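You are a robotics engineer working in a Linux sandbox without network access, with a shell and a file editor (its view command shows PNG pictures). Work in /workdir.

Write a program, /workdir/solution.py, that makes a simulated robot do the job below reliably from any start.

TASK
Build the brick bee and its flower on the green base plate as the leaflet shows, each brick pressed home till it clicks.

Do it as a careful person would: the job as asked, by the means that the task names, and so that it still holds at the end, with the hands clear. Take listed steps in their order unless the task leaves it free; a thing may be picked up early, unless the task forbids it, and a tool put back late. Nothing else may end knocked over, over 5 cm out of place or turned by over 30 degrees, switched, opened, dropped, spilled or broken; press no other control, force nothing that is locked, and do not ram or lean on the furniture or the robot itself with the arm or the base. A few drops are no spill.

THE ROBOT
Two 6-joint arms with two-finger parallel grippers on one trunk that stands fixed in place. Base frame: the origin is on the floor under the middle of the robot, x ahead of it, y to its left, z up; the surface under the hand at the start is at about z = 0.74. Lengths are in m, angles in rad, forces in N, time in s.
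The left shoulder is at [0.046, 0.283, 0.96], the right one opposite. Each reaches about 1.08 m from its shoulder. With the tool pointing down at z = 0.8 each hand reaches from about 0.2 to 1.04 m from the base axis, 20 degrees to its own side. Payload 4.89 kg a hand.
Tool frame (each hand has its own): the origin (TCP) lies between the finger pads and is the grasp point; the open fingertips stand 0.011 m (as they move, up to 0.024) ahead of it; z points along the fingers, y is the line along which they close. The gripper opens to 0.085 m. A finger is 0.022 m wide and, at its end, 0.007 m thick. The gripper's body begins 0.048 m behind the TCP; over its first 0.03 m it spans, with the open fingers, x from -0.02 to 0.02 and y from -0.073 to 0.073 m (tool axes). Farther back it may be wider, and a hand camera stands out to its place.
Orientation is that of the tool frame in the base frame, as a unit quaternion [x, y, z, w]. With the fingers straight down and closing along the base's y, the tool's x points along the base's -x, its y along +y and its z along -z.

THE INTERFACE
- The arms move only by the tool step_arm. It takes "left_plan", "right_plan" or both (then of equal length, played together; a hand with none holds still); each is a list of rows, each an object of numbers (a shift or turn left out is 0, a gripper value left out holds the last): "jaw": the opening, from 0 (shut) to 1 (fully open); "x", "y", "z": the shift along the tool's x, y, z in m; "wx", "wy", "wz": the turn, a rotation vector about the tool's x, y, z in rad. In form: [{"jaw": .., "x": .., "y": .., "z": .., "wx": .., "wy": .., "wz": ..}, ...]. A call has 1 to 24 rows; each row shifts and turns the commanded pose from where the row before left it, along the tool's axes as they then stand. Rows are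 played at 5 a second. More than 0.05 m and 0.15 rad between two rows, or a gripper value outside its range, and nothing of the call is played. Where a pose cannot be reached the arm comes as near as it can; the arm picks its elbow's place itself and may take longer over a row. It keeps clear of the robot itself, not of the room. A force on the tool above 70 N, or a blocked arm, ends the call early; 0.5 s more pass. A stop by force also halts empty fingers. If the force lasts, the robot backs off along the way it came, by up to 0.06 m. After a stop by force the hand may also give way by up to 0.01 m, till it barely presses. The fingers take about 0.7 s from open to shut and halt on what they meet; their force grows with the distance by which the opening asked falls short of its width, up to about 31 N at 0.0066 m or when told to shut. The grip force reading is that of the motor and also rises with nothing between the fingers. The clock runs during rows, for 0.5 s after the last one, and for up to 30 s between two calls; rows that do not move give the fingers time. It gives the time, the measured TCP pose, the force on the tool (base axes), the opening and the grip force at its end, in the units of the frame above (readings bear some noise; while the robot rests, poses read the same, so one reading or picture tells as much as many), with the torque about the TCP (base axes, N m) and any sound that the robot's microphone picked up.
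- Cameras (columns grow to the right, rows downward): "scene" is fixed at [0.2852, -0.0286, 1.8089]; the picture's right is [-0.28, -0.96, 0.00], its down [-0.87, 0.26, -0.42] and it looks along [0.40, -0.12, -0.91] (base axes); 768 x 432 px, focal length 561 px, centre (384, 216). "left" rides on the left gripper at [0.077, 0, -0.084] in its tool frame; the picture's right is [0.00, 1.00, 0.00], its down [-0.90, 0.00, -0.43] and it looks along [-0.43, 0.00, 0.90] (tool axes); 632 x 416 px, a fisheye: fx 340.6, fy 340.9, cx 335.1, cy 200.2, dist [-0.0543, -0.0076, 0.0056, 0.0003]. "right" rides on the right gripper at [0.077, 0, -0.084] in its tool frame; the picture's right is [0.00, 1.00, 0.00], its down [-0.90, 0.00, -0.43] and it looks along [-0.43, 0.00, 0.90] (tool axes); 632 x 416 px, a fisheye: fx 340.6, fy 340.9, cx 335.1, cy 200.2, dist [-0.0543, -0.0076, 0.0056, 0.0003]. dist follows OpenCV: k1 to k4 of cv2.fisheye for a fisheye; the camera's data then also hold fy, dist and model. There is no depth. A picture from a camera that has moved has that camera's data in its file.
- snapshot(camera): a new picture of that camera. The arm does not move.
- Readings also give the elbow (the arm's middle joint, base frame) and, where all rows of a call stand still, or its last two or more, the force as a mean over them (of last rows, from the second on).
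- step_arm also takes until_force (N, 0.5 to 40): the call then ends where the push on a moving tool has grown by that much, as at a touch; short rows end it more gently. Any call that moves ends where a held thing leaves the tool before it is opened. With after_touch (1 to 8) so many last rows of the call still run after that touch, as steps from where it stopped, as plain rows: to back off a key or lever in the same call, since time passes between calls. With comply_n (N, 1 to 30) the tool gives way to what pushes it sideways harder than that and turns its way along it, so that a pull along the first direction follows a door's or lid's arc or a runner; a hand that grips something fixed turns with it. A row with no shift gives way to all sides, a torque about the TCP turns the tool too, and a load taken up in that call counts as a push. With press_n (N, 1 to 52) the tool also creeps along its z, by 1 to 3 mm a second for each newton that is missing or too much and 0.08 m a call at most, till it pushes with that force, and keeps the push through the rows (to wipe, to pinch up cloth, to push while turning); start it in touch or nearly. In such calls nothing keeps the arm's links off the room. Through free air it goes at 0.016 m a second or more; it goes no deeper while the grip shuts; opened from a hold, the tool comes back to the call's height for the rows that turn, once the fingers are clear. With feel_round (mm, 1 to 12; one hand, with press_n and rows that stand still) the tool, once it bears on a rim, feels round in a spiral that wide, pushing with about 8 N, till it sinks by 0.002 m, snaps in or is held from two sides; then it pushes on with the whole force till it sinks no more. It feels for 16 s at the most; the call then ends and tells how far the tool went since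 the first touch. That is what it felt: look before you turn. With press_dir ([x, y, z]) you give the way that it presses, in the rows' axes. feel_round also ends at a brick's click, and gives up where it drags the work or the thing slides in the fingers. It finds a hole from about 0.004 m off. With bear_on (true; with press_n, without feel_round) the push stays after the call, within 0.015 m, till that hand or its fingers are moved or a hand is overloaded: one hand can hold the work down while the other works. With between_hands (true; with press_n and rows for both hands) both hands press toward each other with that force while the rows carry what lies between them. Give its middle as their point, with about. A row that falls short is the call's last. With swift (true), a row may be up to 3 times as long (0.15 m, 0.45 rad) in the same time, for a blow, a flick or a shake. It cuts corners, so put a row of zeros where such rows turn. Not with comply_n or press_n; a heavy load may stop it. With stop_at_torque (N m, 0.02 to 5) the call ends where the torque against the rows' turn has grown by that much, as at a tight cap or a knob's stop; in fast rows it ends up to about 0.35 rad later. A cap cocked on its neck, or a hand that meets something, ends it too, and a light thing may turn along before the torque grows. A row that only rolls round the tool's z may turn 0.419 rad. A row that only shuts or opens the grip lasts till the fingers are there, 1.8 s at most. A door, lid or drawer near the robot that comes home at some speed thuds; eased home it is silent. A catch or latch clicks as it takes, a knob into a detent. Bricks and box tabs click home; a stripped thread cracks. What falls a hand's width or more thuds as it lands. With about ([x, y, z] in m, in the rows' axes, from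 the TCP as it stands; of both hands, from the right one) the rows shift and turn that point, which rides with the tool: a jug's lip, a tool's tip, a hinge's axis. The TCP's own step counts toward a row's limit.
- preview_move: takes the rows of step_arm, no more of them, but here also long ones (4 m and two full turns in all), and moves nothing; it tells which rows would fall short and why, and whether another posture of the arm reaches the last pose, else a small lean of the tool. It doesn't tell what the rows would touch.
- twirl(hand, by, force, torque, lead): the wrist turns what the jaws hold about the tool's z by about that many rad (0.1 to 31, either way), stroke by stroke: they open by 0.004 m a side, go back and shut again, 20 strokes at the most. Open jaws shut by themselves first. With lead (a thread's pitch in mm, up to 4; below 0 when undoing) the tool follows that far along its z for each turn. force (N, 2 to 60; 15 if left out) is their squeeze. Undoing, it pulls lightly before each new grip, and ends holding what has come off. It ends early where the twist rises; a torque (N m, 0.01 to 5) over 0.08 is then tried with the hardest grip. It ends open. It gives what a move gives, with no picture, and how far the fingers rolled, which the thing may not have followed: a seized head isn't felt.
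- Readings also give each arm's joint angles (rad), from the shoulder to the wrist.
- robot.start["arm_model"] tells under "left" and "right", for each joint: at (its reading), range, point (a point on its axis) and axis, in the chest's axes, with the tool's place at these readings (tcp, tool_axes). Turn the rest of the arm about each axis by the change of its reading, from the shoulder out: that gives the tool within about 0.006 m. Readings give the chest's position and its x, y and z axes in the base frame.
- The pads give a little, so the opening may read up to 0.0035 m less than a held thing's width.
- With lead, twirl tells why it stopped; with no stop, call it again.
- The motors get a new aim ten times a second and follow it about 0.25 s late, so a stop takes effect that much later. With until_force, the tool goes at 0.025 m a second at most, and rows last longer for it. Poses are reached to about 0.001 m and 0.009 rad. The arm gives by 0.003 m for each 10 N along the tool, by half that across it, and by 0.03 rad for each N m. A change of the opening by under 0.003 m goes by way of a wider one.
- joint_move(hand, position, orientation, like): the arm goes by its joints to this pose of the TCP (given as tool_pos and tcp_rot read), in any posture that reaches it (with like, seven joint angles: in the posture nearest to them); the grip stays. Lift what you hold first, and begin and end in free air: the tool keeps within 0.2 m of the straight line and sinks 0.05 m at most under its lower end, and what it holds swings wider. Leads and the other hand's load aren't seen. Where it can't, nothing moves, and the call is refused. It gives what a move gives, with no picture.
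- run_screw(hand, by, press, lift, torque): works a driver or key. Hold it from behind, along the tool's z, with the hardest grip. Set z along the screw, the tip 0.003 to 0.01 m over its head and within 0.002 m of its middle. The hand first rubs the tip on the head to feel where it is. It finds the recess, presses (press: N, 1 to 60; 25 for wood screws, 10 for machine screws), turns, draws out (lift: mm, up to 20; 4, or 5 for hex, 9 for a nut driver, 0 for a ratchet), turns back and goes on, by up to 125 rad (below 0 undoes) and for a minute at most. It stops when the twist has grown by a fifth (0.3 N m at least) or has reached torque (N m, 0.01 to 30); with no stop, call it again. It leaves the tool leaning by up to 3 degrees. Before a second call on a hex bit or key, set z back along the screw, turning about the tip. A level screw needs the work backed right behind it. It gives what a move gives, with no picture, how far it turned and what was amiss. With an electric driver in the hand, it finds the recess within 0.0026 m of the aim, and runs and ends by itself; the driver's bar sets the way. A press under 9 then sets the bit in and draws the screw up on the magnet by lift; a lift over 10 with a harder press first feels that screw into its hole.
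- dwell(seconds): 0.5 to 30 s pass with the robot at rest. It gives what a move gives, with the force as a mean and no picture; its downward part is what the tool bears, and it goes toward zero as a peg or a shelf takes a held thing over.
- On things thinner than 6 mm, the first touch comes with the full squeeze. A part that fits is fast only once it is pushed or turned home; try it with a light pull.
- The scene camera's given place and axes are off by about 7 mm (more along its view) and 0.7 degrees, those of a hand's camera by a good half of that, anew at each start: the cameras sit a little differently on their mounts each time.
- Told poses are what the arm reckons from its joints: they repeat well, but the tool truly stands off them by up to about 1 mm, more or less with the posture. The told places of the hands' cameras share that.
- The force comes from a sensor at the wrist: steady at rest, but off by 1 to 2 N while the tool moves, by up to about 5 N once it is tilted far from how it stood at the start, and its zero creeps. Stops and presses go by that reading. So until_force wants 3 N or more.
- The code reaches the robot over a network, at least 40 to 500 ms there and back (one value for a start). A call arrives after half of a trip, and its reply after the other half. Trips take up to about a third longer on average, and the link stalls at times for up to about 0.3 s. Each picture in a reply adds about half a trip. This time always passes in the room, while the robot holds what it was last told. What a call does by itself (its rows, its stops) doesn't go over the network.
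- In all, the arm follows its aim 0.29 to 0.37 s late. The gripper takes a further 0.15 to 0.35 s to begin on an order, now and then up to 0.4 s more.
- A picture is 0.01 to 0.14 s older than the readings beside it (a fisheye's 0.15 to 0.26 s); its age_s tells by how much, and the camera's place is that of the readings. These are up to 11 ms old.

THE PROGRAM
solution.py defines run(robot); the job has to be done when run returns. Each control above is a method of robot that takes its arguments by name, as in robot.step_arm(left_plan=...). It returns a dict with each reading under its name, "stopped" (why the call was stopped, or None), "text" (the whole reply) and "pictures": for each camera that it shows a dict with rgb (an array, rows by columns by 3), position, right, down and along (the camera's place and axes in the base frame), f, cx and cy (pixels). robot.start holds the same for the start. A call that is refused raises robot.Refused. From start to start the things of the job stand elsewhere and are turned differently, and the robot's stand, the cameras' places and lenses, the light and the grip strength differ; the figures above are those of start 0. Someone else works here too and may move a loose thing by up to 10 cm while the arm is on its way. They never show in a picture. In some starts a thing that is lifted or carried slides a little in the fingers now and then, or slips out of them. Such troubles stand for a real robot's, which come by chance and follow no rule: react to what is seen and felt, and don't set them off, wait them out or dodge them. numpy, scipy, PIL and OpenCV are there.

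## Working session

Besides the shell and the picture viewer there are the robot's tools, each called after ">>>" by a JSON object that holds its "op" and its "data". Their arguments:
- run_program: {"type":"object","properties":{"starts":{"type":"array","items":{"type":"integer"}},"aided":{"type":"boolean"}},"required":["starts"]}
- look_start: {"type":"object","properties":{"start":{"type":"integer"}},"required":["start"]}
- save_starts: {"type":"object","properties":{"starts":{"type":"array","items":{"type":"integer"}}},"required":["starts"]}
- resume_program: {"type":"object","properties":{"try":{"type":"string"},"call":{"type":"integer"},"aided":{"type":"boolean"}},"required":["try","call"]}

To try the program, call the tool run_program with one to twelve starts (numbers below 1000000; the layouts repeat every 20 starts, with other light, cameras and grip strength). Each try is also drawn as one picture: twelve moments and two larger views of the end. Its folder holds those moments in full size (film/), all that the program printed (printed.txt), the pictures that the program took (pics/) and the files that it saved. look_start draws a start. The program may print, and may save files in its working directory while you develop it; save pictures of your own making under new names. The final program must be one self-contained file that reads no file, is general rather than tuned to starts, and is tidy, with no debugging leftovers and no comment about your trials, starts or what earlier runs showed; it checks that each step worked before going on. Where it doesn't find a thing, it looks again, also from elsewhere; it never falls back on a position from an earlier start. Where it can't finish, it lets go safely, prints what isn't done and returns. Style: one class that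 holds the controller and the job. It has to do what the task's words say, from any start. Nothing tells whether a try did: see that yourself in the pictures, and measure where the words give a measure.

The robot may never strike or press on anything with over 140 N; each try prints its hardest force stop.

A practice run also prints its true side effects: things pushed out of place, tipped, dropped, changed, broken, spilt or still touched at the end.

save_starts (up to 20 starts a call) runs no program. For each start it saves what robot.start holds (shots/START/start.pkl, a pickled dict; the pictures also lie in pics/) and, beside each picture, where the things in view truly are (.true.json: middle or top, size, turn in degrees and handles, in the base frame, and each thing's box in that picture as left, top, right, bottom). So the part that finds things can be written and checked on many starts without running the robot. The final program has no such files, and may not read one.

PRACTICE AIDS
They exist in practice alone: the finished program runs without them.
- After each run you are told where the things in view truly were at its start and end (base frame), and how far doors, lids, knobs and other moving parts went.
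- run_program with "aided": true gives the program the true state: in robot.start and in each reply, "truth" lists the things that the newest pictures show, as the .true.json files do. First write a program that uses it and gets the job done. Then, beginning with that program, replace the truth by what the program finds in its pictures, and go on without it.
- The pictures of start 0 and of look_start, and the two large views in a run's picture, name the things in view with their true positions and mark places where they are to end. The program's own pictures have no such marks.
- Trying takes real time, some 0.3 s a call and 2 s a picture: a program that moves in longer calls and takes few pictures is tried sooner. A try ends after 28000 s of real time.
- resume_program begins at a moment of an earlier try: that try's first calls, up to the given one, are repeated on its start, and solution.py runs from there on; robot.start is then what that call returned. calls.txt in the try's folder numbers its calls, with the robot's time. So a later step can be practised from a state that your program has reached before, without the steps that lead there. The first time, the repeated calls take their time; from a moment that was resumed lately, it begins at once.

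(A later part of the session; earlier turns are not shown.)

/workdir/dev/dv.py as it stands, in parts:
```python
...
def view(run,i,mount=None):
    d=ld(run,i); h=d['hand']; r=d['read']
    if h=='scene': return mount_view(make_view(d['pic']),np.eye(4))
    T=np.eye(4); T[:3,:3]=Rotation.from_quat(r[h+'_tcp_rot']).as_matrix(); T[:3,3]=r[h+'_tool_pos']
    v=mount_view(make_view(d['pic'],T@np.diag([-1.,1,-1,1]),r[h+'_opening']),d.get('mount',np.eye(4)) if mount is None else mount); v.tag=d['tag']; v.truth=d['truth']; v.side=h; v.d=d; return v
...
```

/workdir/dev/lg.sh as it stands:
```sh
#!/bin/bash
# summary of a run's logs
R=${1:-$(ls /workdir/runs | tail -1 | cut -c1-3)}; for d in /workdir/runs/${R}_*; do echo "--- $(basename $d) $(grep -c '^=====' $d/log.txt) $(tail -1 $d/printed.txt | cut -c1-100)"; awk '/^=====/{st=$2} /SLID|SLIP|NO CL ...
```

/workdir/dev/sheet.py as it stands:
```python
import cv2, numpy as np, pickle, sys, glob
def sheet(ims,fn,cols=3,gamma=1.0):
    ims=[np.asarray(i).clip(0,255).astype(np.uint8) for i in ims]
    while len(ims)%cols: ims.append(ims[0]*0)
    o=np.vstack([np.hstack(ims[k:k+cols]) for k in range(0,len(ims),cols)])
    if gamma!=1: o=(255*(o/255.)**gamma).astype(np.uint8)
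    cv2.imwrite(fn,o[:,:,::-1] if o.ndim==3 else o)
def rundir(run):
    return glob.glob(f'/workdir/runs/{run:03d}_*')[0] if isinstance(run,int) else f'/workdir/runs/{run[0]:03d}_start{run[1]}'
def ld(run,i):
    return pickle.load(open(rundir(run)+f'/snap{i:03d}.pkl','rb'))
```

>>> {"op": "run_program", "data": {"starts": [114,115,116,117,118,119,121,127]}}

```text
start 114: the program ran to its end; ended at 1308 s after 664 calls; force stops 0; side effects: none; picture: runs/025_start114/film.png
truly, at the start (base frame, m): green base plate middle [0.707, -0.114, 0.754], turned 117.0 degrees; black two-by-four brick middle [0.57, -0.303, 0.761], turned -160.0 degrees; black two-by-four brick middle [0.771, 0.03, 0.761], turned -95.0 degrees; light green round brick middle [0.676, -0.512, 0.761], turned 97.0 degrees; pink round brick middle [0.444, -0.398, 0.757], turned 99.0 degrees; black two-by-eight building plate middle [0.584, 0.333, 0.752], turned 80.0 degrees; yellow two-by-two brick middle [0.444, -0.055, 0.757], turned -78.0 degrees; black two-by-two brick middle [0.433, -0.274, 0.756], turned -127.0 degrees; yellow two-by-two brick middle [0.564, 0.001, 0.761], turned 167.0 degrees; brown two-by-two brick middle [0.59, -0.466, 0.761], turned 174.0 degrees; yellow two-by-two sloped brick middle [0.715, -0.416, 0.761], turned 163.0 degrees; black two-by-two brick middle [0.72, 0.287, 0.761], turned -76.0 degrees; yellow two-by-two brick middle [0.548, 0.087, 0.761], turned 13.0 degrees; brown two-by-two brick middle [0.457, -0.006, 0.761], turned 6.0 degrees; white two-by-six building plate middle [0.699, -0.319, 0.754], turned -167.0 degrees; white two-by-six building plate middle [0.598, 0.216, 0.754], turned -16.0 degrees
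truly, at the end (base frame, m): green base plate middle [0.693, -0.105, 0.754], turned 115.0 degrees; black two-by-four brick middle [0.7, -0.12, 0.767], turned -155.0 degrees; black two-by-four brick middle [0.672, -0.062, 0.767], turned -155.0 degrees; light green round brick middle [0.691, -0.177, 0.767], turned 25.0 degrees; pink round brick middle [0.691, -0.177, 0.786], turned 25.0 degrees; black two-by-eight building plate middle [0.686, -0.091, 0.78], turned -65.0 degrees; yellow two-by-two brick middle [0.693, -0.105, 0.812], turned -155.0 degrees; yellow two-by-two brick middle [0.693, -0.105, 0.793], turned 115.0 degrees; brown two-by-two brick middle [0.706, -0.134, 0.812], turned 115.0 degrees; yellow two-by-two sloped brick middle [0.665, -0.047, 0.812], turned 115.0 degrees; black two-by-two brick middle [0.679, -0.076, 0.793], turned -155.0 degrees; yellow two-by-two brick middle [0.665, -0.047, 0.793], turned -65.0 degrees; brown two-by-two brick middle [0.706, -0.134, 0.793], turned 25.0 degrees; white two-by-six building plate middle [0.693, -0.105, 0.825], turned -155.0 degrees; white two-by-six building plate middle [0.679, -0.076, 0.825], turned 25.0 degrees; black two-by-two building plate middle [0.679, -0.076, 0.831], turned 115.0 degrees
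The bee and its flower are built.

start 115: the program ran to its end; ended at 1160 s after 588 calls; force stops 0; side effects: none; picture: runs/025_start115/film.png
truly, at the start (base frame, m): green base plate middle [0.796, -0.063, 0.754], turned -89.0 degrees; black two-by-four brick middle [0.672, -0.312, 0.761], turned 44.0 degrees; black two-by-four brick middle [0.762, 0.332, 0.761], turned 97.0 degrees; light green round brick middle [0.888, -0.167, 0.761], turned -135.0 degrees; pink round brick middle [0.662, -0.436, 0.761], turned -167.0 degrees; black two-by-eight building plate middle [0.945, 0.224, 0.752], turned -39.0 degrees; yellow two-by-two brick middle [0.851, -0.28, 0.761], turned -161.0 degrees; black two-by-two brick middle [0.742, -0.377, 0.761], turned -87.0 degrees; yellow two-by-two brick middle [0.715, 0.067, 0.761], turned 2.0 degrees; brown two-by-two brick middle [0.632, -0.07, 0.761], turned 141.0 degrees; yellow two-by-two sloped brick middle [0.71, -0.492, 0.757], turned -100.0 degrees; black two-by-two brick middle [0.717, 0.427, 0.752], turned 89.0 degrees; yellow two-by-two brick middle [0.612, 0.255, 0.761], turned 6.0 degrees; brown two-by-two brick middle [0.784, 0.062, 0.761], turned 6.0 degrees; white two-by-six building plate middle [0.847, -0.362, 0.754], turned 65.0 degrees; white two-by-six building plate middle [0.619, 0.015, 0.754], turned -73.0 degrees
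truly, at the end (base frame, m): green base plate middle [0.79, -0.055, 0.754], turned -90.0 degrees; black two-by-four brick middle [0.79, -0.007, 0.767], turned 0.0 degrees; black two-by-four brick middle [0.79, -0.071, 0.767], turned 180.0 degrees; light green round brick middle [0.757, -0.119, 0.767], turned 89.0 degrees; pink round brick middle [0.757, -0.119, 0.786], turned 89.0 degrees; black two-by-eight building plate middle [0.79, -0.039, 0.78], turned -90.0 degrees; yellow two-by-two brick middle [0.79, -0.055, 0.812], turned 179.0 degrees; yellow two-by-two brick middle [0.79, -0.055, 0.793], turned -91.0 degrees; brown two-by-two brick middle [0.789, -0.087, 0.812], turned 90.0 degrees; yellow two-by-two sloped brick middle [0.79, 0.009, 0.812], turned 89.0 degrees; black two-by-two brick middle [0.79, -0.023, 0.793], turned -1.0 degrees; yellow two-by-two brick middle [0.79, 0.009, 0.793], turned -91.0 degrees; brown two-by-two brick middle [0.789, -0.087, 0.793], turned 0.0 degrees; white two-by-six building plate middle [0.79, -0.023, 0.825], turned 0.0 degrees; white two-by-six building plate middle [0.79, -0.055, 0.825], turned 0.0 degrees; black two-by-two building plate middle [0.79, -0.023, 0.831], turned 180.0 degrees
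The bee and its flower are built.

start 116: the program ran to its end; ended at 1271 s after 607 calls; force stops 0; side effects: none; picture: runs/025_start116/film.png
truly, at the start (base frame, m): green base plate middle [0.629, -0.111, 0.754], turned -89.0 degrees; black two-by-four brick middle [0.654, -0.479, 0.761], turned 131.0 degrees; black two-by-four brick middle [0.758, 0.099, 0.761], turned 7.0 degrees; light green round brick middle [0.437, -0.124, 0.752], turned 153.0 degrees; pink round brick middle [0.544, -0.228, 0.761], turned -74.0 degrees; black two-by-eight building plate middle [0.726, 0.217, 0.754], turned 118.0 degrees; yellow two-by-two brick middle [0.722, -0.133, 0.761], turned 125.0 degrees; black two-by-two brick middle [0.492, -0.484, 0.761], turned -171.0 degrees; yellow two-by-two brick middle [0.529, 0.234, 0.761], turned -71.0 degrees; brown two-by-two brick middle [0.767, -0.216, 0.761], turned -164.0 degrees; yellow two-by-two sloped brick middle [0.576, -0.508, 0.761], turned 39.0 degrees; black two-by-two brick middle [0.478, 0.144, 0.761], turned -43.0 degrees; yellow two-by-two brick middle [0.544, -0.1, 0.761], turned -86.0 degrees; brown two-by-two brick middle [0.688, 0.376, 0.752], turned -133.0 degrees; white two-by-six building plate middle [0.703, -0.373, 0.754], turned 139.0 degrees; white two-by-six building plate middle [0.54, 0.317, 0.753], turned -96.0 degrees
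truly, at the end (base frame, m): green base plate middle [0.618, -0.097, 0.754], turned -90.0 degrees; black two-by-four brick middle [0.618, -0.113, 0.767], turned -180.0 degrees; black two-by-four brick middle [0.618, -0.049, 0.767], turned 0.0 degrees; light green round brick middle [0.587, -0.161, 0.767], turned 90.0 degrees; pink round brick middle [0.587, -0.161, 0.786], turned -180.0 degrees; black two-by-eight building plate middle [0.618, -0.081, 0.78], turned 90.0 degrees; yellow two-by-two brick middle [0.618, -0.033, 0.793], turned 0.0 degrees; yellow two-by-two brick middle [0.618, -0.097, 0.793], turned -90.0 degrees; brown two-by-two brick middle [0.618, -0.129, 0.812], turned 90.0 degrees; yellow two-by-two sloped brick middle [0.618, -0.033, 0.812], turned 90.0 degrees; black two-by-two brick middle [0.618, -0.065, 0.793], turned -180.0 degrees; yellow two-by-two brick middle [0.619, -0.097, 0.812], turned -180.0 degrees; brown two-by-two brick middle [0.618, -0.129, 0.793], turned 90.0 degrees; white two-by-six building plate middle [0.619, -0.065, 0.825], turned -180.0 degrees; white two-by-six building plate middle [0.619, -0.097, 0.825], turned -180.0 degrees; black two-by-two building plate middle [0.619, -0.065, 0.831], turned -89.0 degrees
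The bee and its flower are built.

start 117: the program ran to its end; ended at 1128 s after 616 calls; force stops 0; side effects: none; picture: runs/025_start117/film.png
truly, at the start (base frame, m): green base plate middle [0.743, -0.03, 0.754], turned 86.0 degrees; black two-by-four brick middle [0.594, -0.076, 0.761], turned 7.0 degrees; black two-by-four brick middle [0.535, 0.191, 0.761], turned -24.0 degrees; light green round brick middle [0.759, -0.367, 0.761], turned 105.0 degrees; pink round brick middle [0.566, -0.237, 0.761], turned -84.0 degrees; black two-by-eight building plate middle [0.833, 0.332, 0.753], turned 122.0 degrees; yellow two-by-two brick middle [0.577, -0.367, 0.761], turned 75.0 degrees; black two-by-two brick middle [0.769, -0.203, 0.761], turned -159.0 degrees; yellow two-by-two brick middle [0.581, -0.001, 0.761], turned -29.0 degrees; brown two-by-two brick middle [0.574, 0.131, 0.761], turned 109.0 degrees; yellow two-by-two sloped brick middle [0.668, -0.399, 0.761], turned 164.0 degrees; black two-by-two brick middle [0.823, 0.16, 0.761], turned -170.0 degrees; yellow two-by-two brick middle [0.813, 0.111, 0.761], turned -172.0 degrees; brown two-by-two brick middle [0.485, 0.263, 0.752], turned 98.0 degrees; white two-by-six building plate middle [0.75, 0.13, 0.754], turned -102.0 degrees; white two-by-six building plate middle [0.678, 0.402, 0.754], turned -86.0 degrees
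truly, at the end (base frame, m): green base plate middle [0.734, -0.033, 0.754], turned 83.0 degrees; black two-by-four brick middle [0.74, 0.015, 0.767], turned -7.0 degrees; black two-by-four brick middle [0.733, -0.049, 0.767], turned -7.0 degrees; light green round brick middle [0.695, -0.093, 0.767], turned 173.0 degrees; pink round brick middle [0.695, -0.093, 0.786], turned -7.0 degrees; black two-by-eight building plate middle [0.736, -0.017, 0.78], turned 83.0 degrees; yellow two-by-two brick middle [0.734, -0.033, 0.793], turned 173.0 degrees; yellow two-by-two brick middle [0.742, 0.031, 0.793], turned 83.0 degrees; brown two-by-two brick middle [0.731, -0.065, 0.812], turned 173.0 degrees; yellow two-by-two sloped brick middle [0.742, 0.031, 0.812], turned 83.0 degrees; black two-by-two brick middle [0.738, -0.001, 0.793], turned -7.0 degrees; yellow two-by-two brick middle [0.734, -0.033, 0.812], turned -97.0 degrees; brown two-by-two brick middle [0.731, -0.065, 0.793], turned 173.0 degrees; white two-by-six building plate middle [0.738, -0.001, 0.825], turned 173.0 degrees; white two-by-six building plate middle [0.734, -0.033, 0.825], turned -7.0 degrees; black two-by-two building plate middle [0.738, -0.001, 0.831], turned 83.0 degrees
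The bee and its flower are built.

start 118: the program ran to its end; ended at 1134 s after 615 calls; force stops 0; side effects: none; picture: runs/025_start118/film.png
truly, at the start (base frame, m): green base plate middle [0.629, -0.11, 0.754], turned -89.0 degrees; black two-by-four brick middle [0.5, -0.107, 0.761], turned -71.0 degrees; black two-by-four brick middle [0.745, 0.189, 0.761], turned 156.0 degrees; light green round brick middle [0.52, -0.219, 0.761], turned 118.0 degrees; pink round brick middle [0.444, -0.229, 0.756], turned 28.0 degrees; black two-by-eight building plate middle [0.531, 0.339, 0.751], turned 136.0 degrees; yellow two-by-two brick middle [0.687, -0.446, 0.761], turned -174.0 degrees; black two-by-two brick middle [0.604, -0.361, 0.761], turned 50.0 degrees; yellow two-by-two brick middle [0.762, -0.048, 0.761], turned 62.0 degrees; brown two-by-two brick middle [0.747, -0.308, 0.761], turned -42.0 degrees; yellow two-by-two sloped brick middle [0.738, -0.21, 0.761], turned 124.0 degrees; black two-by-two brick middle [0.432, 0.157, 0.752], turned 86.0 degrees; yellow two-by-two brick middle [0.714, -0.117, 0.761], turned -121.0 degrees; brown two-by-two brick middle [0.64, 0.059, 0.761], turned -95.0 degrees; white two-by-six building plate middle [0.677, -0.368, 0.754], turned -93.0 degrees; white two-by-six building plate middle [0.569, 0.211, 0.754], turned -174.0 degrees
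truly, at the end (base frame, m): green base plate middle [0.601, -0.173, 0.754], turned -88.0 degrees; black two-by-four brick middle [0.602, -0.189, 0.767], turned 2.0 degrees; black two-by-four brick middle [0.599, -0.125, 0.767], turned -178.0 degrees; light green round brick middle [0.572, -0.238, 0.767], turned 2.0 degrees; pink round brick middle [0.572, -0.238, 0.786], turned -87.0 degrees; black two-by-eight building plate middle [0.601, -0.157, 0.78], turned 92.0 degrees; yellow two-by-two brick middle [0.601, -0.173, 0.812], turned -178.0 degrees; black two-by-two brick middle [0.6, -0.141, 0.793], turned 2.0 degrees; yellow two-by-two brick middle [0.601, -0.173, 0.793], turned 2.0 degrees; brown two-by-two brick middle [0.603, -0.205, 0.793], turned -88.0 degrees; yellow two-by-two sloped brick middle [0.599, -0.109, 0.812], turned 92.0 degrees; yellow two-by-two brick middle [0.599, -0.109, 0.793], turned -178.0 degrees; brown two-by-two brick middle [0.602, -0.205, 0.812], turned -178.0 degrees; white two-by-six building plate middle [0.601, -0.173, 0.825], turned -178.0 degrees; white two-by-six building plate middle [0.6, -0.141, 0.825], turned -178.0 degrees; black two-by-two building plate middle [0.6, -0.141, 0.831], turned 92.0 degrees
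The bee and its flower are built.

start 119: the program ran to its end; ended at 1226 s after 594 calls; force stops 0; side effects: none; picture: runs/025_start119/film.png
truly, at the start (base frame, m): green base plate middle [0.729, -0.061, 0.754], turned -89.0 degrees; black two-by-four brick middle [0.669, -0.477, 0.761], turned -36.0 degrees; black two-by-four brick middle [0.579, 0.125, 0.761], turned 172.0 degrees; light green round brick middle [0.539, -0.336, 0.752], turned -91.0 degrees; pink round brick middle [0.811, -0.344, 0.761], turned 179.0 degrees; black two-by-eight building plate middle [0.814, 0.072, 0.754], turned 177.0 degrees; yellow two-by-two brick middle [0.853, -0.067, 0.761], turned -1.0 degrees; black two-by-two brick middle [0.832, -0.271, 0.761], turned 48.0 degrees; yellow two-by-two brick middle [0.84, 0.297, 0.761], turned 174.0 degrees; brown two-by-two brick middle [0.602, 0.022, 0.761], turned -174.0 degrees; yellow two-by-two sloped brick middle [0.758, -0.268, 0.761], turned -10.0 degrees; black two-by-two brick middle [0.742, 0.448, 0.752], turned -155.0 degrees; yellow two-by-two brick middle [0.807, 0.127, 0.761], turned 156.0 degrees; brown two-by-two brick middle [0.727, 0.354, 0.761], turned 80.0 degrees; white two-by-six building plate middle [0.625, -0.118, 0.754], turned -56.0 degrees; white two-by-six building plate middle [0.659, 0.26, 0.754], turned -88.0 degrees
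truly, at the end (base frame, m): green base plate middle [0.724, -0.052, 0.754], turned -88.0 degrees; black two-by-four brick middle [0.725, -0.068, 0.767], turned 2.0 degrees; black two-by-four brick middle [0.722, -0.004, 0.767], turned -178.0 degrees; light green round brick middle [0.694, -0.117, 0.767], turned -178.0 degrees; pink round brick middle [0.695, -0.117, 0.786], turned 92.0 degrees; black two-by-eight building plate middle [0.723, -0.036, 0.78], turned 92.0 degrees; yellow two-by-two brick middle [0.724, -0.052, 0.793], turned -88.0 degrees; yellow two-by-two brick middle [0.722, 0.012, 0.793], turned 92.0 degrees; brown two-by-two brick middle [0.725, -0.084, 0.793], turned 92.0 degrees; yellow two-by-two sloped brick middle [0.721, 0.012, 0.812], turned 92.0 degrees; black two-by-two brick middle [0.723, -0.02, 0.793], turned 92.0 degrees; yellow two-by-two brick middle [0.724, -0.052, 0.812], turned 92.0 degrees; brown two-by-two brick middle [0.725, -0.084, 0.812], turned 2.0 degrees; white two-by-six building plate middle [0.724, -0.052, 0.825], turned 2.0 degrees; white two-by-six building plate middle [0.723, -0.02, 0.825], turned 2.0 degrees; black two-by-two building plate middle [0.723, -0.02, 0.831], turned -88.0 degrees
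The bee and its flower are built.

start 121: the program ran to its end; ended at 1237 s after 661 calls; force stops 0; side effects: none; picture: runs/025_start121/film.png
truly, at the start (base frame, m): green base plate middle [0.851, 0.139, 0.754], turned -16.0 degrees; black two-by-four brick middle [0.868, -0.284, 0.761], turned 116.0 degrees; black two-by-four brick middle [0.683, 0.206, 0.761], turned -135.0 degrees; light green round brick middle [0.588, -0.267, 0.752], turned -164.0 degrees; pink round brick middle [0.89, -0.056, 0.761], turned -91.0 degrees; black two-by-eight building plate middle [0.805, 0.348, 0.754], turned -17.0 degrees; yellow two-by-two brick middle [0.784, -0.242, 0.761], turned 32.0 degrees; black two-by-two brick middle [0.697, -0.346, 0.761], turned -172.0 degrees; yellow two-by-two brick middle [0.593, 0.134, 0.757], turned -140.0 degrees; brown two-by-two brick middle [0.679, 0.031, 0.761], turned -71.0 degrees; yellow two-by-two sloped brick middle [0.667, -0.297, 0.761], turned 178.0 degrees; black two-by-two brick middle [0.795, 0.458, 0.761], turned 42.0 degrees; yellow two-by-two brick middle [0.724, 0.468, 0.758], turned -88.0 degrees; brown two-by-two brick middle [0.764, 0.249, 0.761], turned 133.0 degrees; white two-by-six building plate middle [0.65, -0.128, 0.754], turned -172.0 degrees; white two-by-six building plate middle [0.627, 0.454, 0.754], turned 179.0 degrees
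truly, at the end (base frame, m): green base plate middle [0.835, 0.136, 0.754], turned -18.0 degrees; black two-by-four brick middle [0.85, 0.131, 0.767], turned -108.0 degrees; black two-by-four brick middle [0.789, 0.151, 0.767], turned -108.0 degrees; light green round brick middle [0.886, 0.086, 0.767], turned 162.0 degrees; pink round brick middle [0.886, 0.086, 0.786], turned -108.0 degrees; black two-by-eight building plate middle [0.82, 0.141, 0.78], turned -18.0 degrees; yellow two-by-two brick middle [0.774, 0.155, 0.793], turned -18.0 degrees; black two-by-two brick middle [0.804, 0.146, 0.812], turned 162.0 degrees; yellow two-by-two brick middle [0.835, 0.136, 0.812], turned 162.0 degrees; brown two-by-two brick middle [0.865, 0.126, 0.793], turned -108.0 degrees; yellow two-by-two sloped brick middle [0.774, 0.155, 0.812], turned 162.0 degrees; black two-by-two brick middle [0.804, 0.146, 0.793], turned -18.0 degrees; yellow two-by-two brick middle [0.835, 0.136, 0.793], turned -18.0 degrees; brown two-by-two brick middle [0.865, 0.126, 0.812], turned 72.0 degrees; white two-by-six building plate middle [0.804, 0.146, 0.825], turned -108.0 degrees; white two-by-six building plate middle [0.835, 0.136, 0.825], turned -108.0 degrees
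The bee and its flower are built.

start 127: the program ran to its end; ended at 1101 s after 602 calls; force stops 0; side effects: none; picture: runs/025_start127/film.png
truly, at the start (base frame, m): green base plate middle [0.733, 0.005, 0.754], turned 114.0 degrees; black two-by-four brick middle [0.568, -0.172, 0.761], turned -176.0 degrees; black two-by-four brick middle [0.616, 0.038, 0.761], turned 95.0 degrees; light green round brick middle [0.714, -0.541, 0.752], turned 136.0 degrees; pink round brick middle [0.587, -0.284, 0.761], turned 119.0 degrees; black two-by-eight building plate middle [0.89, 0.275, 0.753], turned -122.0 degrees; yellow two-by-two brick middle [0.851, -0.231, 0.761], turned 76.0 degrees; black two-by-two brick middle [0.646, -0.138, 0.761], turned -83.0 degrees; yellow two-by-two brick middle [0.619, 0.376, 0.756], turned -96.0 degrees; brown two-by-two brick middle [0.538, -0.342, 0.756], turned 71.0 degrees; yellow two-by-two sloped brick middle [0.645, -0.208, 0.761], turned -62.0 degrees; black two-by-two brick middle [0.674, 0.239, 0.761], turned 116.0 degrees; yellow two-by-two brick middle [0.849, 0.057, 0.761], turned 33.0 degrees; brown two-by-two brick middle [0.611, -0.032, 0.761], turned 17.0 degrees; white two-by-six building plate middle [0.628, -0.42, 0.754], turned 83.0 degrees; white two-by-six building plate middle [0.703, 0.312, 0.754], turned -11.0 degrees
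truly, at the end (base frame, m): green base plate middle [0.72, 0.005, 0.754], turned 114.0 degrees; black two-by-four brick middle [0.74, -0.039, 0.767], turned -156.0 degrees; black two-by-four brick middle [0.714, 0.019, 0.767], turned 24.0 degrees; light green round brick middle [0.723, 0.076, 0.767], turned 114.0 degrees; pink round brick middle [0.723, 0.076, 0.786], turned 24.0 degrees; black two-by-eight building plate middle [0.727, -0.01, 0.78], turned 114.0 degrees; yellow two-by-two brick middle [0.747, -0.054, 0.793], turned 24.0 degrees; black two-by-two brick middle [0.734, -0.024, 0.812], turned -155.0 degrees; brown two-by-two brick middle [0.707, 0.034, 0.812], turned 24.0 degrees; yellow two-by-two sloped brick middle [0.747, -0.054, 0.812], turned -66.0 degrees; black two-by-two brick middle [0.734, -0.024, 0.793], turned 24.0 degrees; yellow two-by-two brick middle [0.72, 0.005, 0.793], turned -66.0 degrees; brown two-by-two brick middle [0.707, 0.034, 0.793], turned -66.0 degrees; white two-by-six building plate middle [0.72, 0.005, 0.825], turned 24.0 degrees; white two-by-six building plate middle [0.734, -0.024, 0.825], turned 25.0 degrees; black two-by-two building plate middle [0.734, -0.024, 0.831], turned -65.0 degrees
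The bee and its flower are built.
```

```bash
cd /workdir/dev; ./lg.sh 025 | grep -v 'WARN junk' | cut -c1-120 | awk '/^---/{c=0} {c++} c<=14'; python3 seats.py 025 | grep -E '^( 5|14|16|17) ' | cut -c1-80 | paste - - - - | cut -c1-220; awk '/^=====/{st=$2} /^(model|base) q/{split($4,a,"<"); if (a[2]*a[2]+$5*$5>25) print FILENAME,st,$0}' ../runs/025*/log.txt
```

```text
--- 025_start114 20 The bee and its flower are built.
2: held q 0.661 <0.23 -0.96 0.14 | 0.2 0.0 0.3> free 0.7369 <0.10 0.16 0.24 | 2.8 0.6 -0.2> SLID
2: held q 0.6814 <0.39 0.79 -0.36 | -0.1 -0.1 0.3> free 0.7379 <0.88 0.15 -0.96 | -2.1 -0.7 -0.0> SLID
2: SLIPPED <676.10 -20.90 817.00 | 1.5 1.9 45.4>
2: TROUBLE
8: SLIPPED <677.20 -92.00 844.90 | 0.1 -0.1 -54.2>
8: TROUBLE
16: THUMB 2.776 1 WARN
--- 025_start115 20 The bee and its flower are built.
8: held q 0.4141 <-2.84 0.34 -0.26 | -0.0 -0.0 0.2> free 0.5393 <-0.64 0.26 -3.38 | 0.4 -0.7 0.6> SLID
16: held q 0.4661 <1.38 -0.33 0.06 | 0.0 0.0 -0.7> free 0.5425 <0.83 -0.07 -0.03 | 1.4 3.2 -1.3> SLID
16: THUMB 3.149 1 WARN
16: THUMB 2.949 1 WARN
--- 025_start116 20 The bee and its flower are built.
12: WARN not found 0.5
16: THUMB 2.44 1 WARN
16: THUMB 2.44 1 WARN
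--- 025_start117 20 The bee and its flower are built.
2: WARN not found 0.5
7: THUMB 3.35 1 WARN
16: THUMB 2.676 1 WARN
--- 025_start118 20 The bee and its flower are built.
: WARN calibration repeated
14: THUMB 2.349 1 WARN
--- 025_start119 20 The bee and its flower are built.
16: held q 0.3454 <1.16 -0.51 0.20 | 0.0 -0.0 -0.3> free 0.4115 <1.39 -0.28 0.37 | 1.6 -3.0 0.1> SLID
16: THUMB 2.848 1 WARN
17: THUMB 4.13 1 WARN
17: THUMB 4.23 1 WARN
--- 025_start121 20 The bee and its flower are built.
16: THUMB 2.394 1 WARN
17: THUMB 4.267 1 WARN
17: THUMB 4.067 1 WARN
--- 025_start127 20 The bee and its flower are built.
2: THUMB 3 1 WARN
14: THUMB 2.467 1 WARN
16: THUMB 2.776 1 WARN
16: THUMB 2.776 1 WARN
17: THUMB 3.009 1 WARN
 5 (-0.1 -0.1) t3.8 |* 3.4>-0.1	14 (-0.0 0.5) t3.4 |* 2.6>-1.0	16 (0.5 -0.1) t2.8 | 3.2>2.8* 3.2>-1.5	17 (-0.2 0.2) t5.3 24:4.3 w6:4.6 23:4.4 w5:2.0 24:-1.4* |
 5 (-0.1 -0.2) t2.9 |* 2.8>-0.9	14 (-0.3 -0.2) t4.2 |* 2.5>-0.8	16 (-0.4 0.2) t3.7 | 3.6>3.1 3.6>2.9* 3.6>-1.4	17 (0.7 -0.2) t3.0 |* 2.3>-1.4
 5 (0.1 -0.1) t3.3 |* 2.3>-1.2	14 (-0.3 -0.0) t3.8 |* 2.5>-0.9	16 (-0.2 0.3) t2.9 | 2.9>2.4 2.9>2.4* 2.9>-2.2	17 (-0.3 0.3) t5.9 23:3.1 w4:3.4 25:3.3 w6:0.9 24:-2.4* |
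 5 (0.2 -0.3) t3.0 |* 2.3>-1.2	14 (-0.2 -0.3) t3.4 |* 2.5>-1.0	16 (0.2 0.2) t3.1 | 3.1>2.7* 3.1>-1.4	17 (-0.4 -0.2) t3.1 23:2.4 w6:1.3 23:-1.7* |
 5 (-0.4 -0.2) t2.8 |* 3.3>-0.6	14 (-0.1 0.2) t4.0 | 2.8>2.3* 2.8>-1.6	16 (0.1 0.7) t3.2 |* 2.1>-1.3	17 (0.3 0.4) t3.6 |* 2.8>-1.3
 5 (0.1 0.1) t3.0 30:-0.8* |	14 (-0.0 0.9) t3.6 |* 1.2>-1.9	16 (-0.2 0.1) t4.4 | 3.3>2.8* 3.3>-1.4	17 (-0.6 0.5) t5.2 | 5.1>4.1 5.1>4.2* 5.1>-1.4
 5 (0.3 -0.3) t3.5 |* 2.8>-0.9	14 (-0.5 -0.4) t3.6 |* 2.1>-1.4	16 (-0.1 -0.2) t3.4 | 3.0>2.4* 3.0>-1.7	17 (-0.3 -0.1) t4.5 | 4.8>4.3 4.8>4.1* 4.8>-1.8
 5 (0.2 0.3) t3.1 |* 2.0>-1.3	14 (0.6 0.2) t3.5 | 3.0>2.5* 3.0>-1.4	16 (-0.2 0.3) t3.7 | 3.2>2.8 3.2>2.8* 3.2>-1.5	17 (0.4 -0.2) t3.3 | 3.4>3.0* 3.4>-1.3
```

```bash
cd /workdir/dev; awk '/^=====/{exit} 1' ../runs/025_start118/log.txt | sed -n '28,50p' | cut -c1-130; python3 - <<'E'
from dv import *
ims=[]
for i in (7,8,12,13,14,15):
    v=view((25,118),i); ims.append(cv2.resize(v.rgb,(520,330)))
sheet(ims,'/tmp/a.png',cols=3)
E
```

```text
   #28 snap 11
   #29 t42.7 r n9 [0.4194, -0.5984, 1.0202] F [-0.3, -0.1, -0.2] o 0.0851   
   #30 snap 12
   #31 t48.1 r n15 [0.6242, -0.1084, 0.8326] F [-0.1, 0.0, 0.1] o 0.0851   
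   #32 snap 13
cal 0.7405
   #33 t53.5 r n4 [0.6202, -0.1035, 0.806] F [-0.2, -0.1, 0.4] o 0.0045   
   #34 t57.1 r n21 [0.62, -0.1035, 0.7833] F [-0.1, -0.4, 0.4] o 0.0045 {'until_force': 3} stopped in row 14 (right hand): the for
   #35 t60.8 r n14 [0.6251, -0.1068, 0.8383] F [0.1, -0.1, -0.1] o 0.0851   
   #36 snap 14
cal 0.7248
   #37 t64.8 r n10 [0.607, -0.2133, 0.8321] F [0.8, 1.4, 0.5] o 0.0851   
   #38 snap 15
cal 0.7131
   #39 t68.8 r n11 [0.5973, -0.1546, 0.8325] F [-0.8, -1.8, -0.6] o 0.0851   
   #40 snap 16
cal 0.7133
   #41 t72.7 r n10 [0.6056, -0.1869, 0.8387] F [-0.4, 0.1, 0.2] o 0.0851   
   #42 snap 17
cal 0.6727
mount right [1.51 0.19 2.55 5.65 -8.34 4.37] residual 13.44 71.73 -0.04265 level 0.7486 <607.16 -183.33 751.21 | 0.0 0.0 92.0>
WARN calibration repeated
   #43 t77.6 r n15 [0.4197, -0.6001, 1.0185] F [0.0, 0.0, 0.0] o 0.0851   
```

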